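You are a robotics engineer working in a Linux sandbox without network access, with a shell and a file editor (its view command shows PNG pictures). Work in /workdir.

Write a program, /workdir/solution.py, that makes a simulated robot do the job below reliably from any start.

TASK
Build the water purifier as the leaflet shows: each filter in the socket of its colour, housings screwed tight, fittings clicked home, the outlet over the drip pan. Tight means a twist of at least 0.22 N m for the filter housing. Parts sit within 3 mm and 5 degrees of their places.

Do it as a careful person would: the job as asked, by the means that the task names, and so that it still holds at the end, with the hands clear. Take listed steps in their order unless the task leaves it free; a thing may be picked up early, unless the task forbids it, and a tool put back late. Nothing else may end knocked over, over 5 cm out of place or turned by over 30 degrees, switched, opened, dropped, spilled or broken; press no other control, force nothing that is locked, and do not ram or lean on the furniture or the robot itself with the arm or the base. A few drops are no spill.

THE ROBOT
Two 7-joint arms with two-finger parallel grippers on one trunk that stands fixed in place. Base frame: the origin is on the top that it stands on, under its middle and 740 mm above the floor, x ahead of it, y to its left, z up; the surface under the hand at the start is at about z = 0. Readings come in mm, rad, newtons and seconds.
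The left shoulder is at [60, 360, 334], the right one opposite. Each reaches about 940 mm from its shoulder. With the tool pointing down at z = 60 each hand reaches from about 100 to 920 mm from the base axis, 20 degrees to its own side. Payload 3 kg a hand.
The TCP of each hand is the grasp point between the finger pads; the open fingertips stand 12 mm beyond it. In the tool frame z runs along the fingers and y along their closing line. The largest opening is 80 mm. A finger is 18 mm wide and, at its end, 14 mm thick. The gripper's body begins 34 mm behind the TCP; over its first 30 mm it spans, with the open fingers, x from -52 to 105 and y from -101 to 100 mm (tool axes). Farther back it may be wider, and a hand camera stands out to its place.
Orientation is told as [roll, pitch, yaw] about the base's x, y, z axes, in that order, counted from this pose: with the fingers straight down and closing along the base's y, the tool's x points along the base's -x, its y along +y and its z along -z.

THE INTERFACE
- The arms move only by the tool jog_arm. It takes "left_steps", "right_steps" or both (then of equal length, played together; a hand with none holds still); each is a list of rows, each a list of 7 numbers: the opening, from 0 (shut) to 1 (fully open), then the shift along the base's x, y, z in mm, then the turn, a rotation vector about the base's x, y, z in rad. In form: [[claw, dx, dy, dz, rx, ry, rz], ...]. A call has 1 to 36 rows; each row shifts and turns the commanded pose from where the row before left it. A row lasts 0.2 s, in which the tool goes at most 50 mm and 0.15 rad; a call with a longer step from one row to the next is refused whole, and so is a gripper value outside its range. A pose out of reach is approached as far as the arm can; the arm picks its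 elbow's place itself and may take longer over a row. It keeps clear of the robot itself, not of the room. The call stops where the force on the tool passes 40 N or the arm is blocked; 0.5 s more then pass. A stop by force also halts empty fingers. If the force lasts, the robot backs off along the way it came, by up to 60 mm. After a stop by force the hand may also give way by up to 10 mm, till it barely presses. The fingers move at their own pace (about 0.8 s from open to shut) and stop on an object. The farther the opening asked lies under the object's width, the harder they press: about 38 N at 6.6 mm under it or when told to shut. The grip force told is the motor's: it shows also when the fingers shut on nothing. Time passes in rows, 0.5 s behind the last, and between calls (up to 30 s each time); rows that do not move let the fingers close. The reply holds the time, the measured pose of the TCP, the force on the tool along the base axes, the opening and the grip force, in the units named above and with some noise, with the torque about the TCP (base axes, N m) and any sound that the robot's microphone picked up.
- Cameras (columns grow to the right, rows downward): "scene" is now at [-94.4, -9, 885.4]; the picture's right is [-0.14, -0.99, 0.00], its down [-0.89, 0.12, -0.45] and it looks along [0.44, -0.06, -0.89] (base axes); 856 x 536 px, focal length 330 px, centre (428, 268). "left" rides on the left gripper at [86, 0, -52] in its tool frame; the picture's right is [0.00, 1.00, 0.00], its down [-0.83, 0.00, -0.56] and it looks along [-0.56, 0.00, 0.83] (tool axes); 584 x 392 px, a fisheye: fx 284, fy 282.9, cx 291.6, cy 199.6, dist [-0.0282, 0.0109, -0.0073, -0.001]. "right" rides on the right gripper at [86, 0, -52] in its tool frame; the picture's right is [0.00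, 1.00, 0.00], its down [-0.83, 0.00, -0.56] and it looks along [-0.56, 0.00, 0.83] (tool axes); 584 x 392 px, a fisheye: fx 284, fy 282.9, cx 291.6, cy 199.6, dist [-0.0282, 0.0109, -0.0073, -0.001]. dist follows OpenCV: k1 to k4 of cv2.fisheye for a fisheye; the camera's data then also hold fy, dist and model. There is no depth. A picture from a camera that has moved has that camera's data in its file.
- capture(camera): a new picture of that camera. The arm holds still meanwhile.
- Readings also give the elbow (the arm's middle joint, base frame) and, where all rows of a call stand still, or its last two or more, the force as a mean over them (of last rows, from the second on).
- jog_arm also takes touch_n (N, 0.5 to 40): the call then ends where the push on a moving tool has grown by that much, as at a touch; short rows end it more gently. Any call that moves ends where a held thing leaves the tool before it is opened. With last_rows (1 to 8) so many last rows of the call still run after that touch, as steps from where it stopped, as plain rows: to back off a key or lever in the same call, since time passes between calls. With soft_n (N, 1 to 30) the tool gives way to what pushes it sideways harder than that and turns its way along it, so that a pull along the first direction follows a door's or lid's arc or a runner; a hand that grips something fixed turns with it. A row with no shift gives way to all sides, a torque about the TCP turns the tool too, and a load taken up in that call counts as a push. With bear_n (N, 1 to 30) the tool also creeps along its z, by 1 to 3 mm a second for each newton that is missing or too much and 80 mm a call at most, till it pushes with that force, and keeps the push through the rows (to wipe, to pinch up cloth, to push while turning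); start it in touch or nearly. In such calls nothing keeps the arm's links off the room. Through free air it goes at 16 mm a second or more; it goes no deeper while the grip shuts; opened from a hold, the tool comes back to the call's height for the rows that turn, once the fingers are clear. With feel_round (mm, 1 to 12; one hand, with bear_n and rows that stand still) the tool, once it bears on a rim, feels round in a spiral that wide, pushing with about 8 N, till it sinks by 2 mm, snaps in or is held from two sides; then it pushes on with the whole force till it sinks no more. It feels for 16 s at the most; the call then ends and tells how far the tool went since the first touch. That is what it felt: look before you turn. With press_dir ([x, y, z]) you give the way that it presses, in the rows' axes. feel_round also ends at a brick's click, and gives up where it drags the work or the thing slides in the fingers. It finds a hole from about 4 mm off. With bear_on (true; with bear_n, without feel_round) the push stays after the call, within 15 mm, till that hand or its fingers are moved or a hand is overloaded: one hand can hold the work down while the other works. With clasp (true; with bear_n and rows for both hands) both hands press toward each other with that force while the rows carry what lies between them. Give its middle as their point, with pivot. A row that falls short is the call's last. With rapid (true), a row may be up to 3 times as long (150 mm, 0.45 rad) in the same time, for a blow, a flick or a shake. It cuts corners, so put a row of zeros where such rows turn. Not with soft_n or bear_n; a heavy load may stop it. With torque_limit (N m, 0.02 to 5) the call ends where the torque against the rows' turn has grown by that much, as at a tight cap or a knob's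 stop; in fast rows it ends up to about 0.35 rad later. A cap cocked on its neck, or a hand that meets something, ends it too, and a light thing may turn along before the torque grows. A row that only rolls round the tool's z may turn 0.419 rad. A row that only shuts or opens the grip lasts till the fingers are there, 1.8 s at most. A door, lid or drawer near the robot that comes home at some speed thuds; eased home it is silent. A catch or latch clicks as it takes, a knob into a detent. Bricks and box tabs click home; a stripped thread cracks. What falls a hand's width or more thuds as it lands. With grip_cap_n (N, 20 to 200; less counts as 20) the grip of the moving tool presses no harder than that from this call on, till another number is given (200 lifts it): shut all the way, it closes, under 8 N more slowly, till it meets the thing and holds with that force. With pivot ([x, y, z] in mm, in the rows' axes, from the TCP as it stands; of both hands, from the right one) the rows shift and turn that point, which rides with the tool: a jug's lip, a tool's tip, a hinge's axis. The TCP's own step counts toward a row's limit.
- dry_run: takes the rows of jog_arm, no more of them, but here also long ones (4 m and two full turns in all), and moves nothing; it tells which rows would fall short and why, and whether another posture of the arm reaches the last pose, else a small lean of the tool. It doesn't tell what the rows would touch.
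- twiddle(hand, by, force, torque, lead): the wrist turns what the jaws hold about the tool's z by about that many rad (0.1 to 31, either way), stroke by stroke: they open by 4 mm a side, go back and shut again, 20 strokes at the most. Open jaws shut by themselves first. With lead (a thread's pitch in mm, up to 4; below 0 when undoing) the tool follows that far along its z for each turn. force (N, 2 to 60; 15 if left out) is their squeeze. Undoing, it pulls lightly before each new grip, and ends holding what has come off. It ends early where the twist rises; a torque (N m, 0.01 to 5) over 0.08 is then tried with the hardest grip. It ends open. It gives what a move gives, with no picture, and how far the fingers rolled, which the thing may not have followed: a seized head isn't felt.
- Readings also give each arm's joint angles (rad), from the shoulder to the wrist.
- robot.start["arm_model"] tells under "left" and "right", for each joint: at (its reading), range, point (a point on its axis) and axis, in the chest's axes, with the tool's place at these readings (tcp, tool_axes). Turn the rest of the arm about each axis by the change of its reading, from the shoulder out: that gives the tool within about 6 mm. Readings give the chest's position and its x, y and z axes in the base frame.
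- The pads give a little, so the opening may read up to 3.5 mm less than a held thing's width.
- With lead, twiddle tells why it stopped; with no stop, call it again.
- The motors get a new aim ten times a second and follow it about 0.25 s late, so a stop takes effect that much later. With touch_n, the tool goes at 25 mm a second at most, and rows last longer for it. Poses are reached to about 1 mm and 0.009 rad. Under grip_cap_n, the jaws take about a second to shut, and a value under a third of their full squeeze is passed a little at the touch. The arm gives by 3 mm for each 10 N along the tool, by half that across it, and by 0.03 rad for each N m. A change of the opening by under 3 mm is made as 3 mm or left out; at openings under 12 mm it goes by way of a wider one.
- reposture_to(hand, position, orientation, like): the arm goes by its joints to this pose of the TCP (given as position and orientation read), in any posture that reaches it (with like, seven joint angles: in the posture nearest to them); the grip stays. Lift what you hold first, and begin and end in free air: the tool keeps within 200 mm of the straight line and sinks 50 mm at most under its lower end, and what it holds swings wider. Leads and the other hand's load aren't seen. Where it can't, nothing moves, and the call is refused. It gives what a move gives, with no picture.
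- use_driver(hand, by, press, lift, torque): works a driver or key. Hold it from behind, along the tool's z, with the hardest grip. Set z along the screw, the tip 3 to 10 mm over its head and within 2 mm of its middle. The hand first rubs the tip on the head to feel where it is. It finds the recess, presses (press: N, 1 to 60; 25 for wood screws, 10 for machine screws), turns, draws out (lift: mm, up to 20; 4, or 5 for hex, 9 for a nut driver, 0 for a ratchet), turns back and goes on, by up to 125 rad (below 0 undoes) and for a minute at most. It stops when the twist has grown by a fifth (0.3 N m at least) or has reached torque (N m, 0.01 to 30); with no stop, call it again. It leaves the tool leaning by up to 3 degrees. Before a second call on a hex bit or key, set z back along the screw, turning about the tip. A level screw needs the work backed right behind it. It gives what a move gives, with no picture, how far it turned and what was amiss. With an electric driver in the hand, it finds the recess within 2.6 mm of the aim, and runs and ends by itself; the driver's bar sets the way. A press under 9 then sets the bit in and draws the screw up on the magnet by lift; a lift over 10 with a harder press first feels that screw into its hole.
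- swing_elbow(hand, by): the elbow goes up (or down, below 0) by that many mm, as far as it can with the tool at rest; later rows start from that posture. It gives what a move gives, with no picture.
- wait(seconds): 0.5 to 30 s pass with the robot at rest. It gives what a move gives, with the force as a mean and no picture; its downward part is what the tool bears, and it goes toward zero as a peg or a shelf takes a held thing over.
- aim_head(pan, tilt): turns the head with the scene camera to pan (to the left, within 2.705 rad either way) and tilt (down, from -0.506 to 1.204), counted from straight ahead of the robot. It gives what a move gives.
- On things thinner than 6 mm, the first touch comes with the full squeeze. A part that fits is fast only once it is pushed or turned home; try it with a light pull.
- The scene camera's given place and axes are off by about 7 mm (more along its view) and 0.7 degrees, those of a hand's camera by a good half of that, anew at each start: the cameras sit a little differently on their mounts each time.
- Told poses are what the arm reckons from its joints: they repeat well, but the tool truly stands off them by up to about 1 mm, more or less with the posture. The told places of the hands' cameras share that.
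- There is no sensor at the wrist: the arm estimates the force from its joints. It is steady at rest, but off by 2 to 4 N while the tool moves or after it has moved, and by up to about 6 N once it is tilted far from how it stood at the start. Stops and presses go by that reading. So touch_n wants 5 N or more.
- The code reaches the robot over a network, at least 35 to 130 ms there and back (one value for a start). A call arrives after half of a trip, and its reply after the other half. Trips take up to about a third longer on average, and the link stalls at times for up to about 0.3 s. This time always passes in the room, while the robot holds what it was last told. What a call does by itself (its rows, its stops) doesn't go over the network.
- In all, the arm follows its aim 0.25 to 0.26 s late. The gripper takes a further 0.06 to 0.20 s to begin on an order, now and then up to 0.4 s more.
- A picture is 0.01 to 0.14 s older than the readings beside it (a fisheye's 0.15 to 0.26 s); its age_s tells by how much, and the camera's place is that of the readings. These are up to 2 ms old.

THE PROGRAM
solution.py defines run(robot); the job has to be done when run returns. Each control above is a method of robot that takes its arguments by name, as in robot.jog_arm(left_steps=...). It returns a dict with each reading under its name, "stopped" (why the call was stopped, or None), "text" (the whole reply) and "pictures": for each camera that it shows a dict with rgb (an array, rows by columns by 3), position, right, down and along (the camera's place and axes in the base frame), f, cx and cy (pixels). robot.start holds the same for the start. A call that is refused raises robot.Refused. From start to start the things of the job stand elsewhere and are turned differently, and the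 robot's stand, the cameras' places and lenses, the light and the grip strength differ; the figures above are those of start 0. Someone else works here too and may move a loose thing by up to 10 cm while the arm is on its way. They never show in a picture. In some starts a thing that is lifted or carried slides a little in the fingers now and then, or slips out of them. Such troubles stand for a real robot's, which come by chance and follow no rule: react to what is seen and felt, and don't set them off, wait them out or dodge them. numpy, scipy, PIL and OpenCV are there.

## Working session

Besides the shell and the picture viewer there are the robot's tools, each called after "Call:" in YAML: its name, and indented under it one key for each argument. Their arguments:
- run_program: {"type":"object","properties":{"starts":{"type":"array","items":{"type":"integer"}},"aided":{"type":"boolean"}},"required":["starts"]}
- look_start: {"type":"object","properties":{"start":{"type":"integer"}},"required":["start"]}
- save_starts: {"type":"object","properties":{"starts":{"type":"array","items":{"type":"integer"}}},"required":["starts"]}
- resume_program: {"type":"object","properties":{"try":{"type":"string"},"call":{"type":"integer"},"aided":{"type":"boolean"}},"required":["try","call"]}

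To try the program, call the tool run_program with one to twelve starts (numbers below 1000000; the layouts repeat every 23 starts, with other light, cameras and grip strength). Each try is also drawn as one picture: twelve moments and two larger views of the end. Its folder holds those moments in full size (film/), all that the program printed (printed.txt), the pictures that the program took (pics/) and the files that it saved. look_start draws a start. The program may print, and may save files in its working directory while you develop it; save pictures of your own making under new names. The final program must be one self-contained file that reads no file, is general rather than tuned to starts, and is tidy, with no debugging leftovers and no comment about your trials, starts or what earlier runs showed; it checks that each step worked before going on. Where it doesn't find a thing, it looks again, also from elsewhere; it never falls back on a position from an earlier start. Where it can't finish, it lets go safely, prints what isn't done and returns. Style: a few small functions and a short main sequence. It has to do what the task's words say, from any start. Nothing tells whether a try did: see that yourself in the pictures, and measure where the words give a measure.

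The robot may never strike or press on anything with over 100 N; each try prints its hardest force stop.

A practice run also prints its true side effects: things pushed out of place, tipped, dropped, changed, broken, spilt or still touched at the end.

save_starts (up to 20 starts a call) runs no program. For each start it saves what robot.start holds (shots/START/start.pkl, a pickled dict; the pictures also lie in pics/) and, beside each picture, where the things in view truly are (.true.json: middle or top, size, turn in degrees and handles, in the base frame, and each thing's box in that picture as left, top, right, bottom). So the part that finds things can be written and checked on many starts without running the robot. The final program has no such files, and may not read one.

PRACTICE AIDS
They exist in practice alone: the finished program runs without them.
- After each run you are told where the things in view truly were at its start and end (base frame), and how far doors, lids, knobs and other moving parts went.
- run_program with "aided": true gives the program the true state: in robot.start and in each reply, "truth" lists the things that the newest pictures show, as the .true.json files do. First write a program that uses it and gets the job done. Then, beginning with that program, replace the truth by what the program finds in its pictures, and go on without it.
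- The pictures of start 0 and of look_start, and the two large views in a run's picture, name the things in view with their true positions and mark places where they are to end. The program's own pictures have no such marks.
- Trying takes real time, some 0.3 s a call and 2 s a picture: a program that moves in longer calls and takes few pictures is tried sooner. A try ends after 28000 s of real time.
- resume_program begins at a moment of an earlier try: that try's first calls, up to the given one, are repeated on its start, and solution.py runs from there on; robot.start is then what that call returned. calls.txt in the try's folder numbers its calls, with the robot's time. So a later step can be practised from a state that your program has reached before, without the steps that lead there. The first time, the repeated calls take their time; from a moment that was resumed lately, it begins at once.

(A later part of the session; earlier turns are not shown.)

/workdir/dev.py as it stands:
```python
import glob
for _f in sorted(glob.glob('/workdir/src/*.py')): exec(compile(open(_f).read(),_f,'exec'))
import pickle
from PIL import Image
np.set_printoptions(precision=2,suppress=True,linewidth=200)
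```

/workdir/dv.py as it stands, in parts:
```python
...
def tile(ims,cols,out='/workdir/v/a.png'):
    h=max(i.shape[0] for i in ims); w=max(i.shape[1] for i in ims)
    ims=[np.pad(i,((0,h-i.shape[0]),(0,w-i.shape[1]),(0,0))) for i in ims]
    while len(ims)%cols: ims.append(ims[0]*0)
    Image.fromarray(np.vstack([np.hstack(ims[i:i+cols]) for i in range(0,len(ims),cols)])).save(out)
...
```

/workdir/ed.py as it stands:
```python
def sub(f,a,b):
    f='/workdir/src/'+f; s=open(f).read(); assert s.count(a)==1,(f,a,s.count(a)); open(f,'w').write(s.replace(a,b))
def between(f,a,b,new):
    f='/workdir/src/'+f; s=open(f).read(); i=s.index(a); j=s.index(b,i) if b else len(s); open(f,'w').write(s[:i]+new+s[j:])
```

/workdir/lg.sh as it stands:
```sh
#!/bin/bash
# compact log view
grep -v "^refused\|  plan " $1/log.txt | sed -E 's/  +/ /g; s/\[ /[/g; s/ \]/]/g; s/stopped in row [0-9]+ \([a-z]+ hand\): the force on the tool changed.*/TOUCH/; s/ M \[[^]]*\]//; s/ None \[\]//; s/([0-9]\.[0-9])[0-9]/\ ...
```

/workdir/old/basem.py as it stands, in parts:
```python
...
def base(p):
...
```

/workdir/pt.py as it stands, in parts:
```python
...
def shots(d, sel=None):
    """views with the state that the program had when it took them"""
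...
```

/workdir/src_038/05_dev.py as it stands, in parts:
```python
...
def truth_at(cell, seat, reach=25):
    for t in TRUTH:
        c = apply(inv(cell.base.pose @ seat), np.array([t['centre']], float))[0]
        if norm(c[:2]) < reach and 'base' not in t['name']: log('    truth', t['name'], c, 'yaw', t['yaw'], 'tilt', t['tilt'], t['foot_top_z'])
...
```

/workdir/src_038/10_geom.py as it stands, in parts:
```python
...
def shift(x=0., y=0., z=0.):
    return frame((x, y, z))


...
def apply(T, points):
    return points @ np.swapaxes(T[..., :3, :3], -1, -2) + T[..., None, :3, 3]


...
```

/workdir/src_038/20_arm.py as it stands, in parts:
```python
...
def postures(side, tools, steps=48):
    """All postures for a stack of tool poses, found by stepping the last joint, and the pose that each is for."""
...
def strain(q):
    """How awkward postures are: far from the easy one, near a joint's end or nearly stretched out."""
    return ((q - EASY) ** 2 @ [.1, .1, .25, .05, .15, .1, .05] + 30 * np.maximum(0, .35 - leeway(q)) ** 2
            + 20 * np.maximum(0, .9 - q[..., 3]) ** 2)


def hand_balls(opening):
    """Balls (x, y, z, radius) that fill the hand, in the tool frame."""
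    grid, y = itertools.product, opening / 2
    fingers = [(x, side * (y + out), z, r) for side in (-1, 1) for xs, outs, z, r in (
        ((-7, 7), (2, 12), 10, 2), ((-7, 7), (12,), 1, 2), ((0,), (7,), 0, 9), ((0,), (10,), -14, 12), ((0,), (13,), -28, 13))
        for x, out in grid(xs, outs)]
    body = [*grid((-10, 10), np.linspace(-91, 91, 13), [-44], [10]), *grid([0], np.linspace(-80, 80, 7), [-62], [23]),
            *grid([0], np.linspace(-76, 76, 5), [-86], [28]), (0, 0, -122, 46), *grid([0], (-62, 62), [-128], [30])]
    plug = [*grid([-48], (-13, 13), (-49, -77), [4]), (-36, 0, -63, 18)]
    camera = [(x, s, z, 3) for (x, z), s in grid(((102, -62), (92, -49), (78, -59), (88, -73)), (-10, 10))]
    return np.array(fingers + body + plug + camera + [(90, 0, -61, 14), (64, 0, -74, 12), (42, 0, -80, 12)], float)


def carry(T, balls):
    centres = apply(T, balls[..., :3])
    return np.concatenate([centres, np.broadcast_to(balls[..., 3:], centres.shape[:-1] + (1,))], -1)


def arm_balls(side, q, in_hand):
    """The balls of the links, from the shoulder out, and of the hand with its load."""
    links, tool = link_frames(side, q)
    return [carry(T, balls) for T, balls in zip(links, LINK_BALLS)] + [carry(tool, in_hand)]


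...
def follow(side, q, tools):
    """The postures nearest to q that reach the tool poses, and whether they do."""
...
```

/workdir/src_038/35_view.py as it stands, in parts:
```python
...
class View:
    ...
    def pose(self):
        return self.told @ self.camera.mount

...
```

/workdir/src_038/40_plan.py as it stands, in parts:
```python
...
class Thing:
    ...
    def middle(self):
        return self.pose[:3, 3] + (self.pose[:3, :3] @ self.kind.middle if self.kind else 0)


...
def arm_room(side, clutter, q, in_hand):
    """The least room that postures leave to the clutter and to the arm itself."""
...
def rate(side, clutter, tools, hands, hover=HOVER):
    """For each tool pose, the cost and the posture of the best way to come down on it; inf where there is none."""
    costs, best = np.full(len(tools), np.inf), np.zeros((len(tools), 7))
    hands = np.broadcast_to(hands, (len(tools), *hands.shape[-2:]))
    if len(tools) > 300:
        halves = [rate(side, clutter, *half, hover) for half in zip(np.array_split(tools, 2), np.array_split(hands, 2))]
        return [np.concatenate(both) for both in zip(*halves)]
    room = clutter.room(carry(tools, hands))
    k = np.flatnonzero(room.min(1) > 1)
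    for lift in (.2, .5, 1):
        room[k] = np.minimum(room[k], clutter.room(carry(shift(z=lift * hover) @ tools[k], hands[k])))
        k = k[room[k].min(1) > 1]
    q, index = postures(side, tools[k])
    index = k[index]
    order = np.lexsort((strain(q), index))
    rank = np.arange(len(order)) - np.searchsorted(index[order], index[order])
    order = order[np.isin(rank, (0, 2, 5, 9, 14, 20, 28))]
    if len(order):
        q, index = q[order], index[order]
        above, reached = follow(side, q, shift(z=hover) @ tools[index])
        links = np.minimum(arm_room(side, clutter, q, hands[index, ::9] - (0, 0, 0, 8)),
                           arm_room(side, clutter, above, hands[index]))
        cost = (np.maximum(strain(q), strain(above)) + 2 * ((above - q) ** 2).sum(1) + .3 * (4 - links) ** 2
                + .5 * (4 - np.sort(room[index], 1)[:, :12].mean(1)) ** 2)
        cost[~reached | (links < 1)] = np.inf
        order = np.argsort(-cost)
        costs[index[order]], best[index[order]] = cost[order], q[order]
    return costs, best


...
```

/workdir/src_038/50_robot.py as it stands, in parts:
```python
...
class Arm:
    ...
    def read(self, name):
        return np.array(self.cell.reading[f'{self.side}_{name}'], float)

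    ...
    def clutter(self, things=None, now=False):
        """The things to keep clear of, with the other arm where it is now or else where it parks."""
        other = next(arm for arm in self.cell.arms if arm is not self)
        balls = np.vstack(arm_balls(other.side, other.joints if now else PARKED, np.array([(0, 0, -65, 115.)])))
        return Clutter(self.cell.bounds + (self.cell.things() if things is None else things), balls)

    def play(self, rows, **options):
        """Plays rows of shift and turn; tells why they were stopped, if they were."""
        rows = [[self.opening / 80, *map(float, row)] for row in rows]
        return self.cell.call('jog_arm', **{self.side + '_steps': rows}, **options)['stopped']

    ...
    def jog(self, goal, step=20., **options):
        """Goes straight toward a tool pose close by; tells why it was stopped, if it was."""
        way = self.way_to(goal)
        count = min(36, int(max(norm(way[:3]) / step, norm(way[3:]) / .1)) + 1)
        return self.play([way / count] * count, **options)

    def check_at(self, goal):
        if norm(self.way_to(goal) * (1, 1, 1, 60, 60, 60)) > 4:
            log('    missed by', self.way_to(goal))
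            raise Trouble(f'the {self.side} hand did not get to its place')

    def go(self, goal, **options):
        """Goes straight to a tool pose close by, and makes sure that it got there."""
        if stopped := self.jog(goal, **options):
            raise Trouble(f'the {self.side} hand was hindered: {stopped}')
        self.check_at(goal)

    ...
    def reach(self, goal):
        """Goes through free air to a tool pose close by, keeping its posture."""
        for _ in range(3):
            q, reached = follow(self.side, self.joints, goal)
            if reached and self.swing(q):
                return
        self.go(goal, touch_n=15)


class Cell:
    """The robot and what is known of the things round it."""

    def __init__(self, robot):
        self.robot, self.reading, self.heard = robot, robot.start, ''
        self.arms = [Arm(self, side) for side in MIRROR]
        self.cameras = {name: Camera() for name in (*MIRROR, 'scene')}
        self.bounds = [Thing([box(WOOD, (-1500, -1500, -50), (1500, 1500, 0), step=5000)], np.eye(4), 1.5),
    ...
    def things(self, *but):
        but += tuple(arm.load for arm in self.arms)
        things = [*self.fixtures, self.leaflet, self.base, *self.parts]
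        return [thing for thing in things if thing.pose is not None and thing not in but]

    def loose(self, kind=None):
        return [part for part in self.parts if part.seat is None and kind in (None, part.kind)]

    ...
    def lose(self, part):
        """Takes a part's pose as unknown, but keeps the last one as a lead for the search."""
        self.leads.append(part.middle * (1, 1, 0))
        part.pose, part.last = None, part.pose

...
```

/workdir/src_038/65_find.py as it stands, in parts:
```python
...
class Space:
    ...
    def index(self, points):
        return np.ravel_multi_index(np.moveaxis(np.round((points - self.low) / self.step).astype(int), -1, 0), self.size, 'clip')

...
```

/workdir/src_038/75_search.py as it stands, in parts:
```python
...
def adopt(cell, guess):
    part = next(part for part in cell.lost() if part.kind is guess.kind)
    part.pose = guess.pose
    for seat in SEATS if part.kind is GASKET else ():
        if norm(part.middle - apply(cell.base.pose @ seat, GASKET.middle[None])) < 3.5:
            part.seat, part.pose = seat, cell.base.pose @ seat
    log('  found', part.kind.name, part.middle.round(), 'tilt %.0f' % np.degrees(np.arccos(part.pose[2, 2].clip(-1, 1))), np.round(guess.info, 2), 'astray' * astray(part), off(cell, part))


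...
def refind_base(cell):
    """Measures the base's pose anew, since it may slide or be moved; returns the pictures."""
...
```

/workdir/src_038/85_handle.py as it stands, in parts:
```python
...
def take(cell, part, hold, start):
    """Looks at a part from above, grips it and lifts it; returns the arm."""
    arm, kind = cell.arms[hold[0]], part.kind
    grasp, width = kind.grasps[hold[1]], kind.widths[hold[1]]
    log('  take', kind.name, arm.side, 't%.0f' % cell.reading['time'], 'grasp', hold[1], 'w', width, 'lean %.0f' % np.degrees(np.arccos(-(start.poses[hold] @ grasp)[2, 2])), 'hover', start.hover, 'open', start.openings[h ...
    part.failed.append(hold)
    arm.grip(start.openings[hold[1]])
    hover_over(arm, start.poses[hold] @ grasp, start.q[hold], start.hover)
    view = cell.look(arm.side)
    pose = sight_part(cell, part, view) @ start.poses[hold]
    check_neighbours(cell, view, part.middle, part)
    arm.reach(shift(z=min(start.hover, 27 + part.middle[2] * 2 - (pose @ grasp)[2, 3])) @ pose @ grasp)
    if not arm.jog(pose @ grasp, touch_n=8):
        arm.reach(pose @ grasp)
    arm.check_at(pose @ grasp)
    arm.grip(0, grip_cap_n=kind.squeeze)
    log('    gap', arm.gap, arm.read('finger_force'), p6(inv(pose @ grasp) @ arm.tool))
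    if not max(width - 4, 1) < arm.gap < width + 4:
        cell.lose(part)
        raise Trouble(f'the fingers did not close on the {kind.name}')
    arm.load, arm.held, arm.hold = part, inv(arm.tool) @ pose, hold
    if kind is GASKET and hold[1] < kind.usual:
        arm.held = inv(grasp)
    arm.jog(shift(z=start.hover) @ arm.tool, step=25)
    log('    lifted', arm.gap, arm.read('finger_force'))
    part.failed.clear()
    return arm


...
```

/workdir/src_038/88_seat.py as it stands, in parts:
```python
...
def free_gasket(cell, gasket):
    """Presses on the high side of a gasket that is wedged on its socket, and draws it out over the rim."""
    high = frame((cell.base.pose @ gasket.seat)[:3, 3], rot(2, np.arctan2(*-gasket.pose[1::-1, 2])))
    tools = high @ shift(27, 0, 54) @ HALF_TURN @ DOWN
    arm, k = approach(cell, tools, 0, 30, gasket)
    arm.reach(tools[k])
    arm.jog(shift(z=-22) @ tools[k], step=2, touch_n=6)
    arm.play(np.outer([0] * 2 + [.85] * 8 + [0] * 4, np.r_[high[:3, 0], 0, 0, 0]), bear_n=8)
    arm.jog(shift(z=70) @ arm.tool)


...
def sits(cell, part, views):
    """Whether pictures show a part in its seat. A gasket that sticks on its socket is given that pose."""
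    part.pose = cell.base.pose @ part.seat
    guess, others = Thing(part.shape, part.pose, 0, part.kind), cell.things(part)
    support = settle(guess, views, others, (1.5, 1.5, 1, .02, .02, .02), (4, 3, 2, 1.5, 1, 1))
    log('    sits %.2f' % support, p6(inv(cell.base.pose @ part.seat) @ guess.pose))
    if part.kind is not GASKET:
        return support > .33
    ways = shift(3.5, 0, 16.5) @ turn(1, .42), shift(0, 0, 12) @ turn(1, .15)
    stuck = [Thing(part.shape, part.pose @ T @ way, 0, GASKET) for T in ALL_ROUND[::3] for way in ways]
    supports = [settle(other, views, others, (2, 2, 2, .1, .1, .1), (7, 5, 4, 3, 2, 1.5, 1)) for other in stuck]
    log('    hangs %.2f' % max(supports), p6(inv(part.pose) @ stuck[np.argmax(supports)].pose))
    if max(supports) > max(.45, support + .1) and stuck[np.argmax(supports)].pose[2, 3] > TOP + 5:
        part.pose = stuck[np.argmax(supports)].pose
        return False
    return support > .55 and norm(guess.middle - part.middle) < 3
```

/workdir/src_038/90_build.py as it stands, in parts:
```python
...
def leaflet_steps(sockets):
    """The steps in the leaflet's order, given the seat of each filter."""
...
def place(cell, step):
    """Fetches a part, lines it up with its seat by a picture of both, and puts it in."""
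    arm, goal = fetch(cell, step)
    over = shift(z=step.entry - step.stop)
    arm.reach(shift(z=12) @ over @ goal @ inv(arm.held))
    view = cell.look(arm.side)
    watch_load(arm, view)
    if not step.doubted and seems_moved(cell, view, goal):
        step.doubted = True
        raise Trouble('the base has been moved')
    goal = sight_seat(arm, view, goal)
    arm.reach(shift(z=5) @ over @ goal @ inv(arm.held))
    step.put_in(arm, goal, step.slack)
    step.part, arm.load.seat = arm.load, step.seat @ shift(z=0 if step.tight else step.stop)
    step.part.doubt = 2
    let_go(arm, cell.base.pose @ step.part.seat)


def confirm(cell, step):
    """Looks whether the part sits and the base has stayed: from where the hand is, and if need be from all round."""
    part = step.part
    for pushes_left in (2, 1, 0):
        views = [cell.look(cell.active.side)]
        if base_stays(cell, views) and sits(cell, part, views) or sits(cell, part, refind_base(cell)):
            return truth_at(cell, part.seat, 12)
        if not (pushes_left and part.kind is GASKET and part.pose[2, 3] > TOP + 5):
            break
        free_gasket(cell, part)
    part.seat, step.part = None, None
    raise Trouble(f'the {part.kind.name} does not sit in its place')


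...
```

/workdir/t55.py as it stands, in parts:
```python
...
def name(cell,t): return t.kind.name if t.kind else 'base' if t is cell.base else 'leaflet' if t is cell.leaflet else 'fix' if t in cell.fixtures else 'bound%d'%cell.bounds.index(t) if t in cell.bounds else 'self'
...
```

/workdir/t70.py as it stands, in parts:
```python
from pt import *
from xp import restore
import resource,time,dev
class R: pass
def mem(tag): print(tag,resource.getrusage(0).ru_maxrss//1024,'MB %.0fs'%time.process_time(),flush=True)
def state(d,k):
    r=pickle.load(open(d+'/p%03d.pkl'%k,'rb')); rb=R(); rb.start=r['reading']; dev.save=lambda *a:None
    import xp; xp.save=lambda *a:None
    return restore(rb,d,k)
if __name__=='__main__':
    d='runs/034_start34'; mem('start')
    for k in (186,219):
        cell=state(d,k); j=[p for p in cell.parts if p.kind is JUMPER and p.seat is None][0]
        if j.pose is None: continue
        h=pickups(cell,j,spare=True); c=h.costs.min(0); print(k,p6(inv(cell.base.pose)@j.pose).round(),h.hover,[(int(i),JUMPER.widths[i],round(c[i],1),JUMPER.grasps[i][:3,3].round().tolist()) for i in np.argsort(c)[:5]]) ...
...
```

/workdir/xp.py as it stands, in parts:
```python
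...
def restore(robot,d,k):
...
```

```bash
cd /workdir; cat > t87.py <<'E'
from t70 import *
d='runs/038_start84'
v=list(shots(d,lambda r:2200<r['reading']['time']<2210))[-1]; cell=state(d,v.k); part=cell.loose(GAUGE)[0]
step=[s for s in leaflet_steps(SEATS) if s.kind is GAUGE][0]; arm=cell.arms[0]; cl=arm.clutter(cell.things(part))
np.set_printoptions(precision=1,linewidth=250)
for g in range(GAUGE.usual):
    tools=cell.base.pose@step.seat@GAUGE.alike@GAUGE.grasps[g]; hand=hand_balls(55)
    room=np.min([cl.room(carry(shift(z=z)@tools,hand)).min(1) for z in (0,11,27,54)],0)
    print(g,'room',room.clip(0)); 
    for a in cell.arms: print('  ',a.side,rate(a.side,a.clutter(cell.things(part)),tools,hand,54)[0][room>1])
E
python3 t87.py; for s in 84 86; do ./lg.sh runs/038_start$s 170 | grep -B6 "did not get to its place" | head -8; done
```

```text
0 room [0.  0.  0.  3.2 0.  0.  0.  0.  0.  1.5 0.  0.  0.  0.  0.  3.2 2.9 0.  0.  0.  3.9 1.5 0.  0. ]
   right [inf inf inf inf inf inf]
   left [inf inf inf inf inf inf]
1 room [0.  0.  0.  0.  0.  0.  0.  0.  0.  0.  0.  0.  0.  0.  0.  0.2 1.  0.  0.  0.  3.2 0.  0.  0. ]
   right [ 2. inf]
   left [inf inf]
2 room [0.  0.  0.  0.8 2.2 0.  0.  0.  3.  0.  0.  0.  0.  0.  0.  0.  0.  0.  0.  0.3 0.  0.  0.  0. ]
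   right [inf inf]
   left [inf inf]
3 room [0. 0. 0. 0. 0. 0. 0. 0. 0. 0. 0. 0. 0. 0. 0. 0. 0. 0. 0. 0. 2. 0. 0. 0.]
   right [inf]
   left [inf]
4 room [0. 0. 0. 0. 0. 0. 0. 0. 0. 0. 0. 0. 0. 0. 0. 0. 0. 0. 0. 0. 0. 0. 0. 0.]
   right []
   left []
5 room [0. 0. 0. 0. 0. 0. 0. 0. 0. 0. 0. 0. 0. 0. 0. 0. 0. 0. 0. 0. 0. 0. 0. 0.]
   right []
   left []
6 room [0. 0. 0. 0. 0. 0. 0. 0. 0. 0. 0. 0. 0. 0. 0. 0. 0. 0. 0. 0. 0. 0. 0. 0.]
   right []
   left []
7 room [0. 0. 0. 0. 0. 0. 0. 0. 0. 0. 0. 0. 0. 0. 0. 0. 0. 0. 0. 0. 0. 0. 0. 0.]
   right []
   left []
8 room [0. 0. 0. 0. 0. 0. 0. 0. 0. 0. 0. 0. 0. 0. 0. 0. 0. 0. 0. 0. 0. 0. 0. 0.]
   right []
   left []
9 room [0. 0. 0. 0. 0. 0. 0. 0. 0. 0. 0. 0. 0. 0. 0. 0. 0. 0. 0. 0. 0. 0. 0. 0.]
   right []
   left []
 hangs 0.6 [-0.4 1.0 5.8 -9.3 7.8 179.2]
 truth gasket [-0.3 -0.4 3.9] yaw -75.0 tilt 0 [40.0, 48.0]
STEP gasket 3 t174
 take gasket left t174 grasp 8 w 4.8 lean 0 hover 90 open 19.8
 sight gasket [0.8] [0.4 1.0 0.0] err [0.9 -0. 0.]
 missed by [-0.1 0.5 -4.7 0. -0. -0.]
!! the left hand did not get to its place t186
 hangs 0.5 [1.7 0.1 8.2 -9.7 6.8 -179.2]
 truth gasket [-0.4 0.7 4.0] yaw -23.0 tilt 0 [40.0, 48.0]
STEP gasket 4 t200
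 take gasket right t200 grasp 5 w 4.8 lean 29 hover 90 open 19.8
 sight gasket [0.7] [1.1 -0.5 0.0] err [0.8 -0.4 0.1]
 missed by [-0.4 -0.8 -14.7 0.0 0. -0.]
!! the right hand did not get to its place t213
```

```bash
cd /workdir; for s in 84 86; do ./lg.sh runs/038_start$s 170 | grep -A10 "did not get to its place" | head -11; done; cat >> t87.py <<'E'
print('----')
import dev
for g,ks in ((0,(3,15,16,20)),(1,(20,)),(2,(4,8))):
    for k in ks:
        tool=cell.base.pose@step.seat@GAUGE.alike[k]@GAUGE.grasps[g]
        for a in cell.arms:
            q,_=postures(a.side,tool[None]); cl=a.clutter(cell.things(part))
            if not len(q): print(g,k,a.side,'no posture'); continue
            above,ok=follow(a.side,q,shift(z=54)@np.tile(tool,(len(q),1,1)))
            B=arm_balls(a.side,q,hand_balls(55)); R=np.array([cl.room(b).min(-1) for b in B[1:]]).T; r=np.minimum(arm_room(a.side,cl,q,hand_balls(55)),arm_room(a.side,cl,above,hand_balls(55)))*ok; i=r.argmax()
            print(g,k,a.side,len(q),'best %.1f'%r[i],ok.mean().round(1),'rank',(strain(q)<strain(q[i])).sum(),'strain %.1f'%strain(q[i]),q[i],R[i])
E
python3 t87.py | sed -n '/----/,$p'
```

```text
!! the left hand did not get to its place t186
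 refind base 0.9 [-0. -0.6 0.0 -0.0 -0. -0.0]
 true [0. 0.8] 0.3
 place [165. 712. 0.] t210
 left? gasket [177.8 690.9 4.0] 0.0 4 
 guesses [('gasket', 0.7, 0.9), ('gasket', 0.7, 0.9)]
 found gasket [127. 741. 4.] tilt 0 [0.7 0.9] err [1.1 0.3 0.2]
STEP gasket 3 t241
 take gasket left t241 grasp 0 w 4.8 lean 0 hover 90 open 19.8
 sight gasket [0.8] [-0.0 0.3 0.0] err [1.1 0.6 0.2]
 gap 4.8 20.5 [0.4 -0.4 -0.6 0.0 0.0 0.1]
!! the right hand did not get to its place t213
 refind base 0.9 [0.7 -0.3 0.3 0.0 -0.0 0.0]
 true [0.4 0.6] 0.4
 place [209. 305. 0.] t249
STEP gasket 4 t296
 take gasket right t296 grasp 9 w 4.8 lean 12 hover 90 open 19.8
 sight gasket [0.7] [0.0 0.2 0.0] err [0.4 0.1 -0.1]
 gap 4.8 19.8 [0.7 -0.0 0.1 -0.0 -0.0 -0.0]
 lifted 5.0 20.5
 held 0.8 0.0 0.8 [-0.5 -0.2 2.8] [0.3 -3.6 -1.] fit err [-0.1 0.1 -0.6] pick err [-2.3 1.6 -0.1]
 down t335 [0.4 -0.0 -0.1 -0. 0.0 0.0] F [-0.3 -0.8 1.1] gap 5.0 TOUCH
----
0 3 right 4 best -2.7 1.0 rank 3 strain 2.1 [ 1.4  1.  -0.1  1.2  0.1  0.9  2. ] [ 4.   4.   4.  -2.5  3.3  3.4]
0 3 left 11 best -0.0 0.2 rank 3 strain 2.9 [-0.4  0.1  0.5  2.9  2.7 -0.2 -3.3] [4. 4. 4. 4. 4. 4.]
0 15 right 8 best -0.1 1.0 rank 5 strain 0.7 [ 0.8  1.3  1.   1.2 -1.   1.2 -0.7] [4.  4.  4.  1.  4.  3.4]
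0 15 left 12 best -0.0 0.2 rank 8 strain 3.2 [ 0.5  0.1 -0.9  2.9 -2.4 -0.2 -1.8] [4.  4.  4.  4.  4.  3.9]
0 16 right 8 best 0.0 1.0 rank 5 strain 0.8 [ 0.7  1.3  1.   1.2 -1.1  1.2 -1. ] [4.  4.  4.  1.1 4.  3. ]
0 16 left 11 best -0.0 0.2 rank 9 strain 3.2 [ 0.5  0.1 -0.9  2.9 -2.4 -0.2 -1.6] [4. 4. 4. 4. 4. 3.]
0 20 right 7 best -0.3 1.0 rank 4 strain 0.8 [ 0.8  1.2  0.9  1.2 -0.9  1.1 -2.1] [4.  4.  4.  0.8 4.  3.9]
0 20 left 12 best -0.0 0.2 rank 6 strain 3.0 [ 0.5  0.1 -0.8  2.9 -2.4 -0.2 -0.5] [4.  4.  4.  4.  4.  3.9]
1 20 right 6 best 1.4 1.0 rank 4 strain 1.2 [ 0.8  1.4  1.1  0.9 -1.   1.4 -2.2] [4.  4.  4.  1.7 4.  3.2]
1 20 left 10 best 0.0 0.0 rank 8 strain 2.9 [ 0.5  0.4 -0.9  2.8 -2.3 -0.5 -0.6] [4.  4.  4.  4.  4.  3.2]
2 4 right 7 best 2.1 1.0 rank 6 strain 2.2 [ 0.7  1.2  0.9  1.2 -0.7  1.   2. ] [4.  4.  4.  2.8 4.  2.2]
2 4 left 5 best 0.0 0.0 rank 4 strain 3.7 [-0.1  0.3  0.3  2.7  2.8 -0.4 -3. ] [4.  4.  4.  4.  4.  2.2]
2 8 right 4 best 1.6 1.0 rank 3 strain 1.2 [ 1.   1.4  0.9  0.7 -0.7  1.4  0.9] [4.  4.  4.  1.9 4.  3. ]
2 8 left 7 best 0.0 0.0 rank 5 strain 3.6 [ 0.3  0.4 -0.6  2.7 -2.5 -0.5 -3.5] [4. 4. 4. 4. 4. 3.]
```

```bash
cd /workdir; sed -E 's/ +/ /g' runs/038_start86/log.txt | awk '/STEP jumper 1/,/STEP jumper 3/' | grep -v "touch t\|bear t\|push t\|refused\| true \[" | cut -c1-170 | head -75
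```

```text
STEP jumper 1 t1192
 plan jumper direct 6.9 best 6.9
 take jumper left t1192 grasp 5 w 57 lean 47 hover 90 open 72
 sight jumper [0.94 0.44] [-0.07 1.38 0.06] 
 gap 57.9 16.8 [ 0.12 -0.33 -0.18 -0.09 0.09 -0.13]
 lifted 57.9 16.4
!! no free way for the left arm t1205
 held 0.85 0.00 0.85 [-1.2 0.1 -0.82] [-0.1 -2.32 -0.25] fit pick 
 down t1227 [ 0.96 0.28 -0.48 0.12 0.09 0.04] F [-0.6 0.5 0.2] M [-0.21 -0.02 0.35] gap 57.9 stopped in row 7 (left hand): the force on the tool changed by as much as was
 sight jumper [0.94 0.39] [0.25 1.18 0.04] 
 refind base 0.89 [-0.18 0.15 0.02 -0.02 -0.02 -0. ]
 place [351. 405. 0.] t1256
STEP jumper 1 t1291
 plan jumper direct 8.9 best 8.9
 take jumper left t1291 grasp 4 w 57 lean 52 hover 90 open 72
 sight jumper [0.94 0.41] [ 0.06 -0.12 0.05] 
 gap 56.2 17.8 [ 1.16 -0.64 -0.39 0.31 0.02 -0.06]
 lifted 56.2 17.5
!! no free way for the left arm t1310
 held 0.91 0.00 0.91 [ 2.05 -0.02 0.02] [ 0.1 -3.58 -0.16] SLID fit pick 
 down t1330 [-0.07 -0.88 -0.28 0.2 -0.15 0.02] F [-1.6 -1.9 -0.4] M [ 0.17 -0.07 0.1 ] gap 56.2 stopped in row 6 (left hand): the force on the tool changed by as much as 
 sight jumper [0.94 0.38] [-0.82 -0.18 0.04] 
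 refind base 0.91 [ 0.3 -0.02 0.02 -0.01 -0.01 0.01]
 place [ 382. -434. 0.] t1360
STEP jumper 1 t1397
 plan jumper direct 10.3 best 10.3
 take jumper left t1397 grasp 5 w 57 lean 47 hover 90 open 72
 sight jumper [0.95 0.42] [-0.06 0.06 0.03] 
 gap 56.3 17.9 [ 0.42 -0.62 -0.9 -0.08 0.16 -0.03]
 lifted 56.3 17.8
!! no free way for the left arm t1421
 held 0.79 0.00 0.79 [ 0.52 0.37 -2.59] [-0.37 -0.55 0.35] fit pick 
 down t1441 [ 0.39 -3.07 -0.52 -0.05 -0.28 0.03] F [-0.8 1.2 -1. ] M [-0.33 -0.07 0.39] gap 55.8 stopped in row 6 (left hand): the force on the tool changed by as much as
 sight jumper [0.94 0.41] [ 0.25 -0.15 0.03] 
 refind base 0.91 [ 0.12 -0.1 0.01 -0.01 -0.02 0.04]
 place [366. 357. 0.] t1469
STEP jumper 1 t1498
 plan jumper direct 12.6 best 12.6
 take jumper left t1498 grasp 4 w 57 lean 52 hover 90 open 72
 sight jumper [0.95 0.41] [ 0.09 -0.33 0.04] 
 gap 56.2 18.2 [ 0.1 -0.02 -0.46 0.04 -0.04 0.15]
 lifted 56.2 17.6
 held 0.50 0.41 0.53 [0. 0. 0.] [-0. -0. -0.] fit pick 
 close 0.56 [1.38 1.6 0.73]
!! the jumper does not go into its seat t1607
 held 0.83 0.00 0.83 [1.17 0.32 1.3 ] [-1.7 -3.55 -0.76] fit pick 
 down t1624 [ 0.52 -3.32 0.62 0.17 -0.31 -0.12] F [-2.1 -1.9 -0.1] M [0.09 0.01 0.14] gap 55.8 stopped in row 6 (left hand): the force on the tool changed by as much as w
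 sight jumper [0.93 0.46] [-1.46 0.39 0.03] 
 refind base 0.90 [-0.08 0.11 0.01 -0.01 -0.01 -0.02]
 place [208. 92. 0.] t1651
STEP jumper 1 t1681
 plan jumper direct 13.8 best 12.6
 take jumper left t1681 grasp 5 w 57 lean 47 hover 90 open 72
 sight jumper [0.94 0.43] [0.15 0.06 0.03] 
 gap 56.2 17.4 [ 0.04 0.1 -1.04 -0.04 -0.02 -0.07]
 lifted 56.2 16.7
 held 0.72 0.63 0.75 [0. 0. 0.] [ 0. 0. -0.] fit pick 
 down t1717 [-0.29 -0.59 2.69 -0.21 -0.1 0.02] F [-1.6 -0.8 -0.7] M [-0.02 -0.07 0.29] gap 56.2 stopped in row 6 (left hand): the force on the tool changed by as much as 
 sight jumper [0.67] [-1.18 -0.73 0.07] 
 plan jumper direct 1.1 best 1.1
 take jumper right t1721 grasp 0 w 57 lean 0 hover 90 open 72
 sight jumper [0.88] [3.46 3.1 0.07] 
 gap 58.1 18.6 [ 0.01 -0.21 0.24 -0. -0.23 0.09]
 lifted 58.1 18.7
 held 0.57 0.60 0.72 [0. 0. 0.] [ 0. -0. 0.] fit pick 
 close 0.66 [ 1.19 0.98 -0. ]
 * jog_arm t1763 stopped in row 14 (right hand): the force on the tool changed by as much as was asked; the commanded pose now lies on the row's line, as far along as ['h
 refind base 0.90 [-0.28 0.25 0.07 -0.02 -0.01 0.04]
 sits 0.55 [ 0.53 -0.62 1.71 -0.31 0.46 0.4 ]
STEP jumper 2 t1798
 plan jumper direct inf best 12.6
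 take jumper right t1798 grasp 11 w 57 lean 32 hover 90 open 72
 sight jumper [0.83 0.37] [ 0.72 -1.53 -0.11] 
 gap 56.6 17.6 [-0.67 0.02 -0.41 0.13 0.03 0.02]
 lifted 56.6 17.7
```

```bash
cd /workdir; cat > t88.py <<'E'
import re,glob,sys,collections
S=collections.defaultdict(list)
for f in sorted(glob.glob('runs/03[568]*/log.txt')):
    g=None; close=False; n=0; slid=False
    for l in open(f):
        w=l.split()
        if l.startswith('STEP') or l.startswith('!!'):
            if g and close: S[g].append(('ok%d'%n if l.startswith('STEP') else l.split()[-2][:5].upper()+str(n))+'s'*slid+':'+f[14:16])
            g=None; close=False; n=0
        if w[:1]==['take'] : g=(w[w.index('grasp')+1]) if w[1]==sys.argv[1] else None; close=False
        if w[:1]==['held']: slid='SLID' in l
        if w[:1]==['close']: close=True
        if w[:1]==['touch']: n+=1
for g in sorted(S,key=int): print(g,' '.join(S[g]))
E
python3 t88.py jumper; python3 t88.py outlet
```

```text
0 CLICK15:29 ok1:34 ok1:34 ok1:45 ok1:45 ok1:47 ok1:59 ok1:59 ok1:71 ok1:71 ok1:76 ok1:76 ok1:81 CLICK9:83 ok1:84 ok1:84 ok1:86 SEAT9:86 CLICK13:86 ok1:87 ok1:88 ok1:88 ok2:92 ok1:92 ok1:92
1 ok2:29 ok1:29 ok1:45 SEAT15:54 ok1:54 ok1:79 ok1:79 ok1:81 ok1:83 ok1:83 SEAT7:84 ok2:86 SEAT7:87
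2 ok1:86
3 ok1:54 ok2:87
4 ok1:29 ok1:34 ok1:71 ok5:81 SEAT15:86 SEAT15:87 ok1:88
5 FINGE3:34 ok1:47 ok1s:47 ok2:54 ok1:59 ok1:76 ok1:79 ok3:83 SEAT9:84 ok3:84 ok1:87
26 SEAT15:79 CLICK14:87
28 CLICK10:34
```

```bash
cd /workdir; cat > t89.py <<'E'
import re,glob,sys,collections
SL={'hous':2.5,'drip pan':2,'sedi':14,'carb':14,'memb':14,'mine':14}
C=collections.Counter()
for f in sorted(glob.glob('runs/03[4568]*/log.txt')+glob.glob('runs/02[59]*/log.txt')):
    kind=None; prev=None
    for l in open(f):
        if l.startswith('STEP'): kind=l[5:].strip(); prev=None
        if l.startswith('!!'): prev=None
        m=re.match(r'\s+(bear|touch) t\d+ \[\s*(\S+)\s+(\S+)\s+(\S+)',l)
        if m and kind:
            s=next((v for k,v in SL.items() if kind.startswith(k)),5); h=float(m[4]); k=kind.split()[0] if s!=14 else 'filter'
            if prev is not None and prev>s: C[k,m[1],'in' if h<=s else 'no']+=1
            prev=h
for k in sorted(C): print(k,C[k])
E
python3 t89.py
```

```text
('drip', 'bear', 'in') 7
('drip', 'bear', 'no') 45
('drip', 'touch', 'in') 8
('drip', 'touch', 'no') 37
('filter', 'bear', 'in') 6
('filter', 'bear', 'no') 9
('filter', 'touch', 'in') 1
('filter', 'touch', 'no') 7
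('gauge', 'bear', 'in') 3
('gauge', 'bear', 'no') 29
('gauge', 'touch', 'no') 28
('housing', 'bear', 'in') 16
('housing', 'bear', 'no') 221
('housing', 'touch', 'in') 23
('housing', 'touch', 'no') 190
('jumper', 'bear', 'in') 25
('jumper', 'bear', 'no') 169
('jumper', 'touch', 'in') 6
('jumper', 'touch', 'no') 155
('knob', 'bear', 'in') 8
('knob', 'bear', 'no') 7
('knob', 'touch', 'in') 2
('knob', 'touch', 'no') 5
('outlet', 'bear', 'in') 3
('outlet', 'bear', 'no') 52
('outlet', 'touch', 'in') 3
('outlet', 'touch', 'no') 46
```

```bash
cd /workdir; python3 - <<'E'
from ed import *
between('88_seat.py','    arm.jog(shift(z=-22) @ tools[k]','    arm.jog(shift(z=70)','''    idle, drawn = arm.read('force')[2], 0
    arm.jog(shift(z=-22) @ tools[k], step=2, touch_n=6)
    for _ in range(30):
        pressing = arm.read('force')[2] > idle + 8
        drawn += pressing
        if drawn > 8:
            break
        arm.play([np.r_[high[:3, 0] if pressing else (0, 0, -1.5), 0, 0, 0]])
        log('    free', drawn, (inv(high) @ arm.tool)[:3, 3], arm.read('force'))
''')
between('88_seat.py','    if part.kind is not GASKET:\n        return support','    ways = shift','''    if part.kind is not GASKET:
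        return support > .33
''')
sub('88_seat.py','return support > .55 and norm(guess.middle - part.middle) < 3','return support > .55 and norm((guess.middle - part.middle) * (1, 1, .5)) < 4')
sub('75_search.py','if norm(part.middle - apply(cell.base.pose @ seat, GASKET.middle[None])) < 3.5:','if norm((part.middle - apply(cell.base.pose @ seat, GASKET.middle[None])) * (1, 1, .7)) < 4.5:')
sub('90_build.py','''    part.seat, step.part = None, None
''','''    part.seat, step.part = None, None
    cell.lose(part)
''')
sub('50_robot.py','''        self.go(goal, touch_n=15)


class Cell''','''        self.go(goal, touch_n=15)

    def sink(self, goal):
        """Goes down between things to a tool pose: first gently, then exactly."""
        if not self.jog(goal, touch_n=8):
            self.reach(goal)
        self.check_at(goal)


class Cell''')
sub('85_handle.py','''    arm.reach(shift(z=min(start.hover, 27 + part.middle[2] * 2 - (pose @ grasp)[2, 3])) @ pose @ grasp)
    if not arm.jog(pose @ grasp, touch_n=8):
        arm.reach(pose @ grasp)
    arm.check_at(pose @ grasp)
''','''    arm.sink(shift(z=min(start.hover, 27 + part.middle[2] * 2 - (pose @ grasp)[2, 3])) @ pose @ grasp)
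    arm.sink(pose @ grasp)
''')
sub('90_build.py','arm.reach(shift(z=12) @ over','arm.sink(shift(z=12) @ over')
sub('40_plan.py','order = order[np.isin(rank, (0, 2, 5, 9, 14, 20, 28))]','order = order[np.isin(rank, (0, 2, 5, 9, 14, 20, 28)) | (len(order) < 300)]')
E
grep -n "cell.lose(part)" src/*.py | wc -l; awk '$2>150 && $2<178' runs/038_start90/calls.txt | tr '\n' ';'; python3 - <<'E'
from t70 import *
for v in shots('runs/038_start90',lambda r:150<r['reading']['time']<180): print(v.k,v.name,v.t,[(i,p6(p.pose).round().tolist()) for i,p in enumerate(v.parts[:4]) if p.seat is not None])
E
```

```text
6
101 150.9 s wait;102 151.0 s capture;103 156.1 s jog_arm;104 159.2 s reposture_to;105 161.2 s reposture_to;106 163.0 s reposture_to;107 165.2 s reposture_to;108 166.6 s reposture_to;109 168.2 s reposture_to;110 169.3 s reposture_to;111 171.9 s jog_arm;112 174.3 s jog_arm;113 175.6 s jog_arm;114 176.7 s wait;115 176.7 s capture;26 right 150.9 [(2, [386.0, 385.0, 54.0, -6.0, -12.0, 0.0])]
27 left 176.7 [(2, [387.0, 387.0, 52.0, -17.0, 7.0, 178.0])]
```

```bash
cd /workdir; cat > solution.py <<'E'
import sys; sys.path.insert(0,'/workdir')
from dev import *
from xp import restore
def run(robot):
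    d,k,i={'83':('036_start83',36,0),'90':('038_start90',27,2)}[os.getcwd().split('start')[-1]]
    cell=restore(robot,'/workdir/runs/'+d,k); g=cell.parts[i]
    free_gasket(cell,g); say(cell.active,'after')
    v=refind_base(cell); print('sits',sits(cell,g,v)); truth_at(cell,g.seat,12)
E
```

```text
(no output)
```

Call:
resume_program:
  try: "038_start90"
  call: 102
  aided: true

```text
start 90: the program ran to its end; ended at 199 s after 38 calls; force stops 1, the hardest at 42 N; side effects: none; picture: runs/040_start90/film.png
truly, at the start (base frame, mm): purifier base middle [335.0, 250.0, 31.0], turned -90.0 degrees; gasket middle [388.0, 496.0, 4.0], turned 169.0 degrees; sediment filter middle [184.0, 310.0, 48.0], turned 109.0 degrees; gasket middle [339.0, -14.0, 4.0], turned 47.0 degrees; carbon filter middle [481.0, 494.0, 48.0], turned -18.0 degrees; gasket middle [144.0, 674.0, 4.0], turned 151.0 degrees; membrane filter middle [482.0, 242.0, 48.0], turned 121.0 degrees; gasket middle [588.0, -135.0, 4.0], turned 155.0 degrees; mineral filter middle [497.0, 118.0, 48.0], turned 55.0 degrees; drip pan middle [155.0, 0.0, 9.0], turned 100.0 degrees; drip grid middle [340.0, 778.0, 10.0], turned -86.0 degrees; filter housing middle [245.0, 774.0, 29.0], turned -178.0 degrees; filter housing middle [176.0, -208.0, 29.0], turned 19.0 degrees; filter housing middle [415.0, 644.0, 29.0], turned 180.0 degrees; filter housing middle [623.0, -21.0, 29.0], turned -48.0 degrees; pressure gauge middle [367.0, -295.0, 13.0], turned -101.0 degrees
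truly, at the end (base frame, mm): purifier base middle [335.0, 250.0, 31.0], turned -90.0 degrees; gasket middle [388.0, 496.0, 4.0], turned 169.0 degrees; sediment filter middle [184.0, 310.0, 48.0], turned 109.0 degrees; gasket middle [339.0, -14.0, 4.0], turned 47.0 degrees; carbon filter middle [481.0, 494.0, 48.0], turned -18.0 degrees; gasket middle [144.0, 674.0, 4.0], turned 151.0 degrees; membrane filter middle [482.0, 242.0, 48.0], turned 121.0 degrees; gasket middle [386.0, 385.0, 44.0], turned 126.0 degrees; mineral filter middle [497.0, 118.0, 48.0], turned 55.0 degrees; drip pan middle [155.0, 0.0, 9.0], turned 100.0 degrees; drip grid middle [340.0, 778.0, 10.0], turned -86.0 degrees; filter housing middle [245.0, 774.0, 29.0], turned -178.0 degrees; filter housing middle [176.0, -208.0, 29.0], turned 19.0 degrees; filter housing middle [415.0, 644.0, 29.0], turned 180.0 degrees; filter housing middle [623.0, -21.0, 29.0], turned -48.0 degrees; pressure gauge middle [367.0, -295.0, 13.0], turned -101.0 degrees
sits True
```

```bash
cd /workdir; ./lg.sh $(ls -d runs/04*_start90 | tail -1)
```

```text
 free 0 [26.9 -0.1 34.5] [0.7 -1.3 3.2]
 free 0 [26.9 -0.1 34.4] [-0.7 -2.5 9.5]
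 free 1 [26.9 -0.1 34.4] [-3.8 -2.9 10.5]
 free 2 [27.0 -0.2 34.4] [-6.7 -0.4 10.7]
 free 3 [27.2 -0.1 34.4] [-9.1 -1.3 11.7]
 free 4 [27.2 -0.1 34.4] [-9. -1.4 11.4]
 * jog_arm t173 stopped in row 1 (left hand): the force on the tool passed its limit at 42 N (the readings are from after the stop); the commanded pose is now the mea []
 free 5 [28.5 0.0 34.3] [0.2 -0.6 0.9]
 free 5 [28.5 0.1 34.3] [0. -0.5 2.2]
 free 5 [28.5 0.2 34.3] [-1.6 -1.5 8.6]
 free 6 [28.5 0.3 34.3] [-4.5 1.5 9.]
 free 7 [28.5 0.5 34.2] [-8.3 1.4 10.6]
 free 8 [28.6 0.5 34.2] [-8.1 3.4 10.]
 after t178 F [0.9 -0.2 -0.9] gap 0.0 None ['stops so far: 1, the hardest at 42 N']
 refind base 0.9 [0.2 0.4 -0.3 -0.0 0.0 -0.1]
 true [-0.5 0.1] 0.1
 sits 0.8 [-2.0 -0.7 -2.6 -0.0 1.6 -0.]
 hangs 0.7 [-2.2 -0.7 -1.4 7.9 0.1 179.8]
 truth gasket [-0.1 -1.7 4.8] yaw 126.0 tilt 0 [40.0, 48.0]
```

Call:
resume_program:
  try: "036_start83"
  call: 183
  aided: true

```text
start 83: the program ran to its end; ended at 308 s after 45 calls; force stops 0; side effects: none; picture: runs/041_start83/film.png
truly, at the start (base frame, mm): purifier base middle [331.0, 58.0, 31.0], turned -89.0 degrees; gasket middle [416.0, 387.0, 4.0], turned 176.0 degrees; sediment filter middle [153.0, 73.0, 48.0], turned 56.0 degrees; gasket middle [127.0, -47.0, 4.0], turned 101.0 degrees; carbon filter middle [268.0, 297.0, 48.0], turned -1.0 degrees; gasket middle [97.0, 166.0, 4.0], turned 148.0 degrees; membrane filter middle [324.0, 345.0, 48.0], turned 101.0 degrees; gasket middle [288.0, -459.0, 4.0], turned 120.0 degrees; mineral filter middle [168.0, -271.0, 48.0], turned -175.0 degrees; drip pan middle [614.0, -238.0, 9.0], turned 157.0 degrees; drip grid middle [515.0, 158.0, 10.0], turned -122.0 degrees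; filter housing middle [584.0, 352.0, 29.0], turned 115.0 degrees; filter housing middle [429.0, -328.0, 29.0], turned -106.0 degrees; filter housing middle [288.0, 606.0, 29.0], turned 176.0 degrees; filter housing middle [437.0, -203.0, 29.0], turned -164.0 degrees; pressure gauge middle [495.0, -79.0, 13.0], turned 172.0 degrees
truly, at the end (base frame, mm): purifier base middle [331.0, 58.0, 31.0], turned -89.0 degrees; gasket middle [381.0, 194.0, 44.0], turned 146.0 degrees; sediment filter middle [153.0, 73.0, 48.0], turned 56.0 degrees; gasket middle [384.0, 14.0, 44.0], turned -125.0 degrees; carbon filter middle [268.0, 297.0, 48.0], turned -1.0 degrees; gasket middle [382.0, 104.0, 44.0], turned -27.0 degrees; membrane filter middle [324.0, 345.0, 48.0], turned 101.0 degrees; gasket middle [386.0, -76.0, 44.0], turned 60.0 degrees; mineral filter middle [168.0, -271.0, 48.0], turned -175.0 degrees; drip pan middle [614.0, -238.0, 9.0], turned 157.0 degrees; drip grid middle [515.0, 158.0, 10.0], turned -122.0 degrees; filter housing middle [584.0, 352.0, 29.0], turned 115.0 degrees; filter housing middle [429.0, -328.0, 29.0], turned -106.0 degrees; filter housing middle [288.0, 606.0, 29.0], turned 176.0 degrees; filter housing middle [437.0, -203.0, 29.0], turned -164.0 degrees; pressure gauge middle [495.0, -79.0, 13.0], turned 172.0 degrees
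sits True
```

```bash
cd /workdir; ./lg.sh $(ls -d runs/04*_start83 | tail -1)
```

```text
 free 0 [27.0 0.2 34.5] [-1.2 0.1 1.8]
 free 0 [26.9 0.2 34.6] [-2.7 2.4 6.9]
 free 0 [27.0 0.2 34.5] [-3.1 2.8 8.6]
 free 1 [27.1 0.2 34.5] [-3.7 5.7 11.3]
 free 2 [27.2 0.3 34.5] [-6.5 5.5 10.5]
 free 3 [27.4 0.3 34.5] [-6.6 7.2 10.8]
 free 4 [28.6 -0.0 34.6] [-6.2 8.2 11.1]
 free 5 [29.8 0.2 34.4] [-7.1 7.5 11.]
 free 6 [30.5 0.1 34.6] [-8.8 9.7 12.1]
 free 7 [34.1 -0.0 30.1] [-2. -2.6 -0.8]
 free 7 [33.9 -0.1 28.4] [-2.6 -1.9 -0.8]
 free 7 [34.0 -0.0 27.1] [-2.7 -1.3 -0.9]
 free 7 [33.9 -0.1 25.4] [-3. -1.5 -0.2]
 free 7 [34.1 0.0 24.4] [-3. -1.1 0.2]
 free 7 [34. -0.2 22.5] [-2.9 -1.1 0.5]
 free 7 [34.0 -0.2 21.3] [-3.2 -1.2 1.4]
 free 7 [33.9 -0.1 20.4] [-3.5 -0.8 3.8]
 free 7 [33.9 -0.0 20.4] [-3.9 -0.1 6.6]
 free 7 [34.4 -0.0 20.4] [-4.9 1.3 11.]
 free 8 [34.4 -0.0 20.4] [-5.4 2.1 11.3]
 after t284 F [-1.1 -1.1 -2.1] gap 0.0
 refind base 0.9 [-0.0 0.0 -0.0 -0.0 0.0 -0.0]
 true [0.4 -0.4] 0.1
 sits 0.6 [0.5 1.1 -0.7 1.2 -0.5 0.]
 hangs 0.6 [0.9 1.1 1.2 1.3 -6.9 45.0]
 truth gasket [0.2 1.1 4.4] yaw 60.0 tilt 0 [40.0, 48.0]
```

```bash
cd /workdir; cp stub.py solution.py; python3 -c "
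from dev import *
print([(k.name[:4],k.usual,len(k.grasps)) for k in dict.fromkeys(KIT)])"; python3 - <<'E'
from ed import *
sub('20_arm.py','camera = [(x, s, z, 3) for','camera = [(x, s, z, 4.5) for')
sub('20_arm.py','[(90, 0, -61, 14), (64','[(90, 0, -61, 15.5), (64')
sub('40_plan.py','''                + .5 * (4 - np.sort(room[index], 1)[:, :12].mean(1)) ** 2)''','''                + .5 * (4 - np.sort(room[index], 1)[:, :12].mean(1)) ** 2 + 2 * (2 - room[index].min(1)).clip(0) ** 2)''')
E
python3 -c "
from dev import *
print([(k.name[:4],k.usual,len(k.grasps)) for k in dict.fromkeys(KIT)])"; python3 t87.py | grep -A0 "^[0-9] room\|^   right" | head -6; (python3 t21.py 0 2 4 6 8 10 12 14 16 18 20 22 > tmp/a.txt 2>&1 &  python3 t21.py 1 3 5 7 9 11 13 15 17 19 21 > tmp/b.txt 2>&1; wait) &
sleep 560; cat tmp/a.txt tmp/b.txt | wc -l
```

```text
[('gask', 16, 136), ('sedi', 10, 102), ('carb', 10, 102), ('memb', 10, 102), ('mine', 10, 102), ('hous', 23, 114), ('jump', 34, 360), ('knob', 8, 152), ('gaug', 10, 106), ('drip', 16, 252), ('drip', 10, 220), ('outl', 32, 235)]
[('gask', 16, 136), ('sedi', 10, 102), ('carb', 10, 102), ('memb', 10, 102), ('mine', 10, 102), ('hous', 22, 112), ('jump', 34, 360), ('knob', 8, 152), ('gaug', 10, 106), ('drip', 16, 252), ('drip', 10, 220), ('outl', 32, 235)]
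0 room [0.  0.  0.  3.2 0.  0.  0.  0.  0.  1.5 0.  0.  0.  0.  0.  3.2 2.4 0.  0.  0.  3.9 1.5 0.  0. ]
   right [inf inf inf inf inf inf]
--
1 room [0.  0.  0.  0.  0.  0.  0.  0.  0.  0.  0.  0.  0.  0.  0.  0.  0.5 0.  0.  0.  3.2 0.  0.  0. ]
   right [3.2]
--
12
```

```bash
cd /workdir; sleep 500; cat tmp/a.txt tmp/b.txt | sort -n | python3 -c "
import sys,re
for l in sys.stdin:
    w=l.split(); print(w[0],w[1],len(re.findall(r'\w\w\w:[LR]',l)),re.findall(r'\[[^]]*\]|FAILED.*',l),[m for m in re.findall(r'\S+\((?:[5-9]|\d\d)\)',l)])"; python3 -c "
from dev import *
print([(w,round(np.degrees(np.arctan2(G[0,2],-G[2,2]))),round(G[2,3])) for w,G in zip(HOUSING.widths[:22].tolist(),HOUSING.grasps)])"
```

```text
0 81s 24 [] ['gas:R4:-0/16(6)', 'gas:R4:-0/16(10)']
1 74s 24 [] ['gas:L4:-0/16(11)']
2 84s 25 [] ['jum:R57:60/22(5)']
3 96s 25 [] ['gas:R4:-0/16(10)']
4 89s 25 ['[housing]'] []
5 91s 25 [] []
6 96s 26 [] ['hou:L57:75/90*_(6)']
7 81s 25 [] []
8 94s 25 [] ['gas:L4:-0/16(6)', 'jum:R57:60/22(5)']
9 72s 25 ['[drip grid]'] []
10 93s 23 [] ['hou:R57:75/90(7)']
11 84s 25 [] ['jum:L10:-180/20_(6)']
12 86s 26 [] []
13 104s 26 [] ['gas:L4:-22/17_(5)']
14 58s 22 [] ['gas:R4:-0/16(6)', 'jum:L57:-40/22(5)']
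15 92s 26 [] []
16 112s 27 [] []
17 118s 25 ['[no free way for the left arm]'] ['gas:R4:-0/16(8)']
18 89s 24 [] ['gas:R4:-0/16(7)', 'jum:L57:-40/22(5)']
19 97s 26 ['[drip pan]'] []
20 73s 24 [] ['hou:R57:-30/90*_(5)']
21 85s 26 [] []
22 86s 26 ['[no way to move the gasket]'] []
[(57, 0, 90), (57, 20, 90), (57, -20, 90), (57, 30, 90), (57, 40, 90), (57, 50, 90), (57, 60, 90), (57, 75, 90), (57, 90, 90), (57, -45, 90), (57, -60, 90), (57, -75, 90), (57, -90, 90), (57, -110, 90), (53, 90, 50), (53, 110, 50), (53, -90, 50), (53, -110, 50), (53, 90, 18), (53, 115, 18), (53, -90, 18), (53, -115, 18)]
```

```bash
cd /workdir; cp -r src src_042; cat solution.py
```

```text
import sys; sys.path.insert(0,'/workdir')
from dev import *
```

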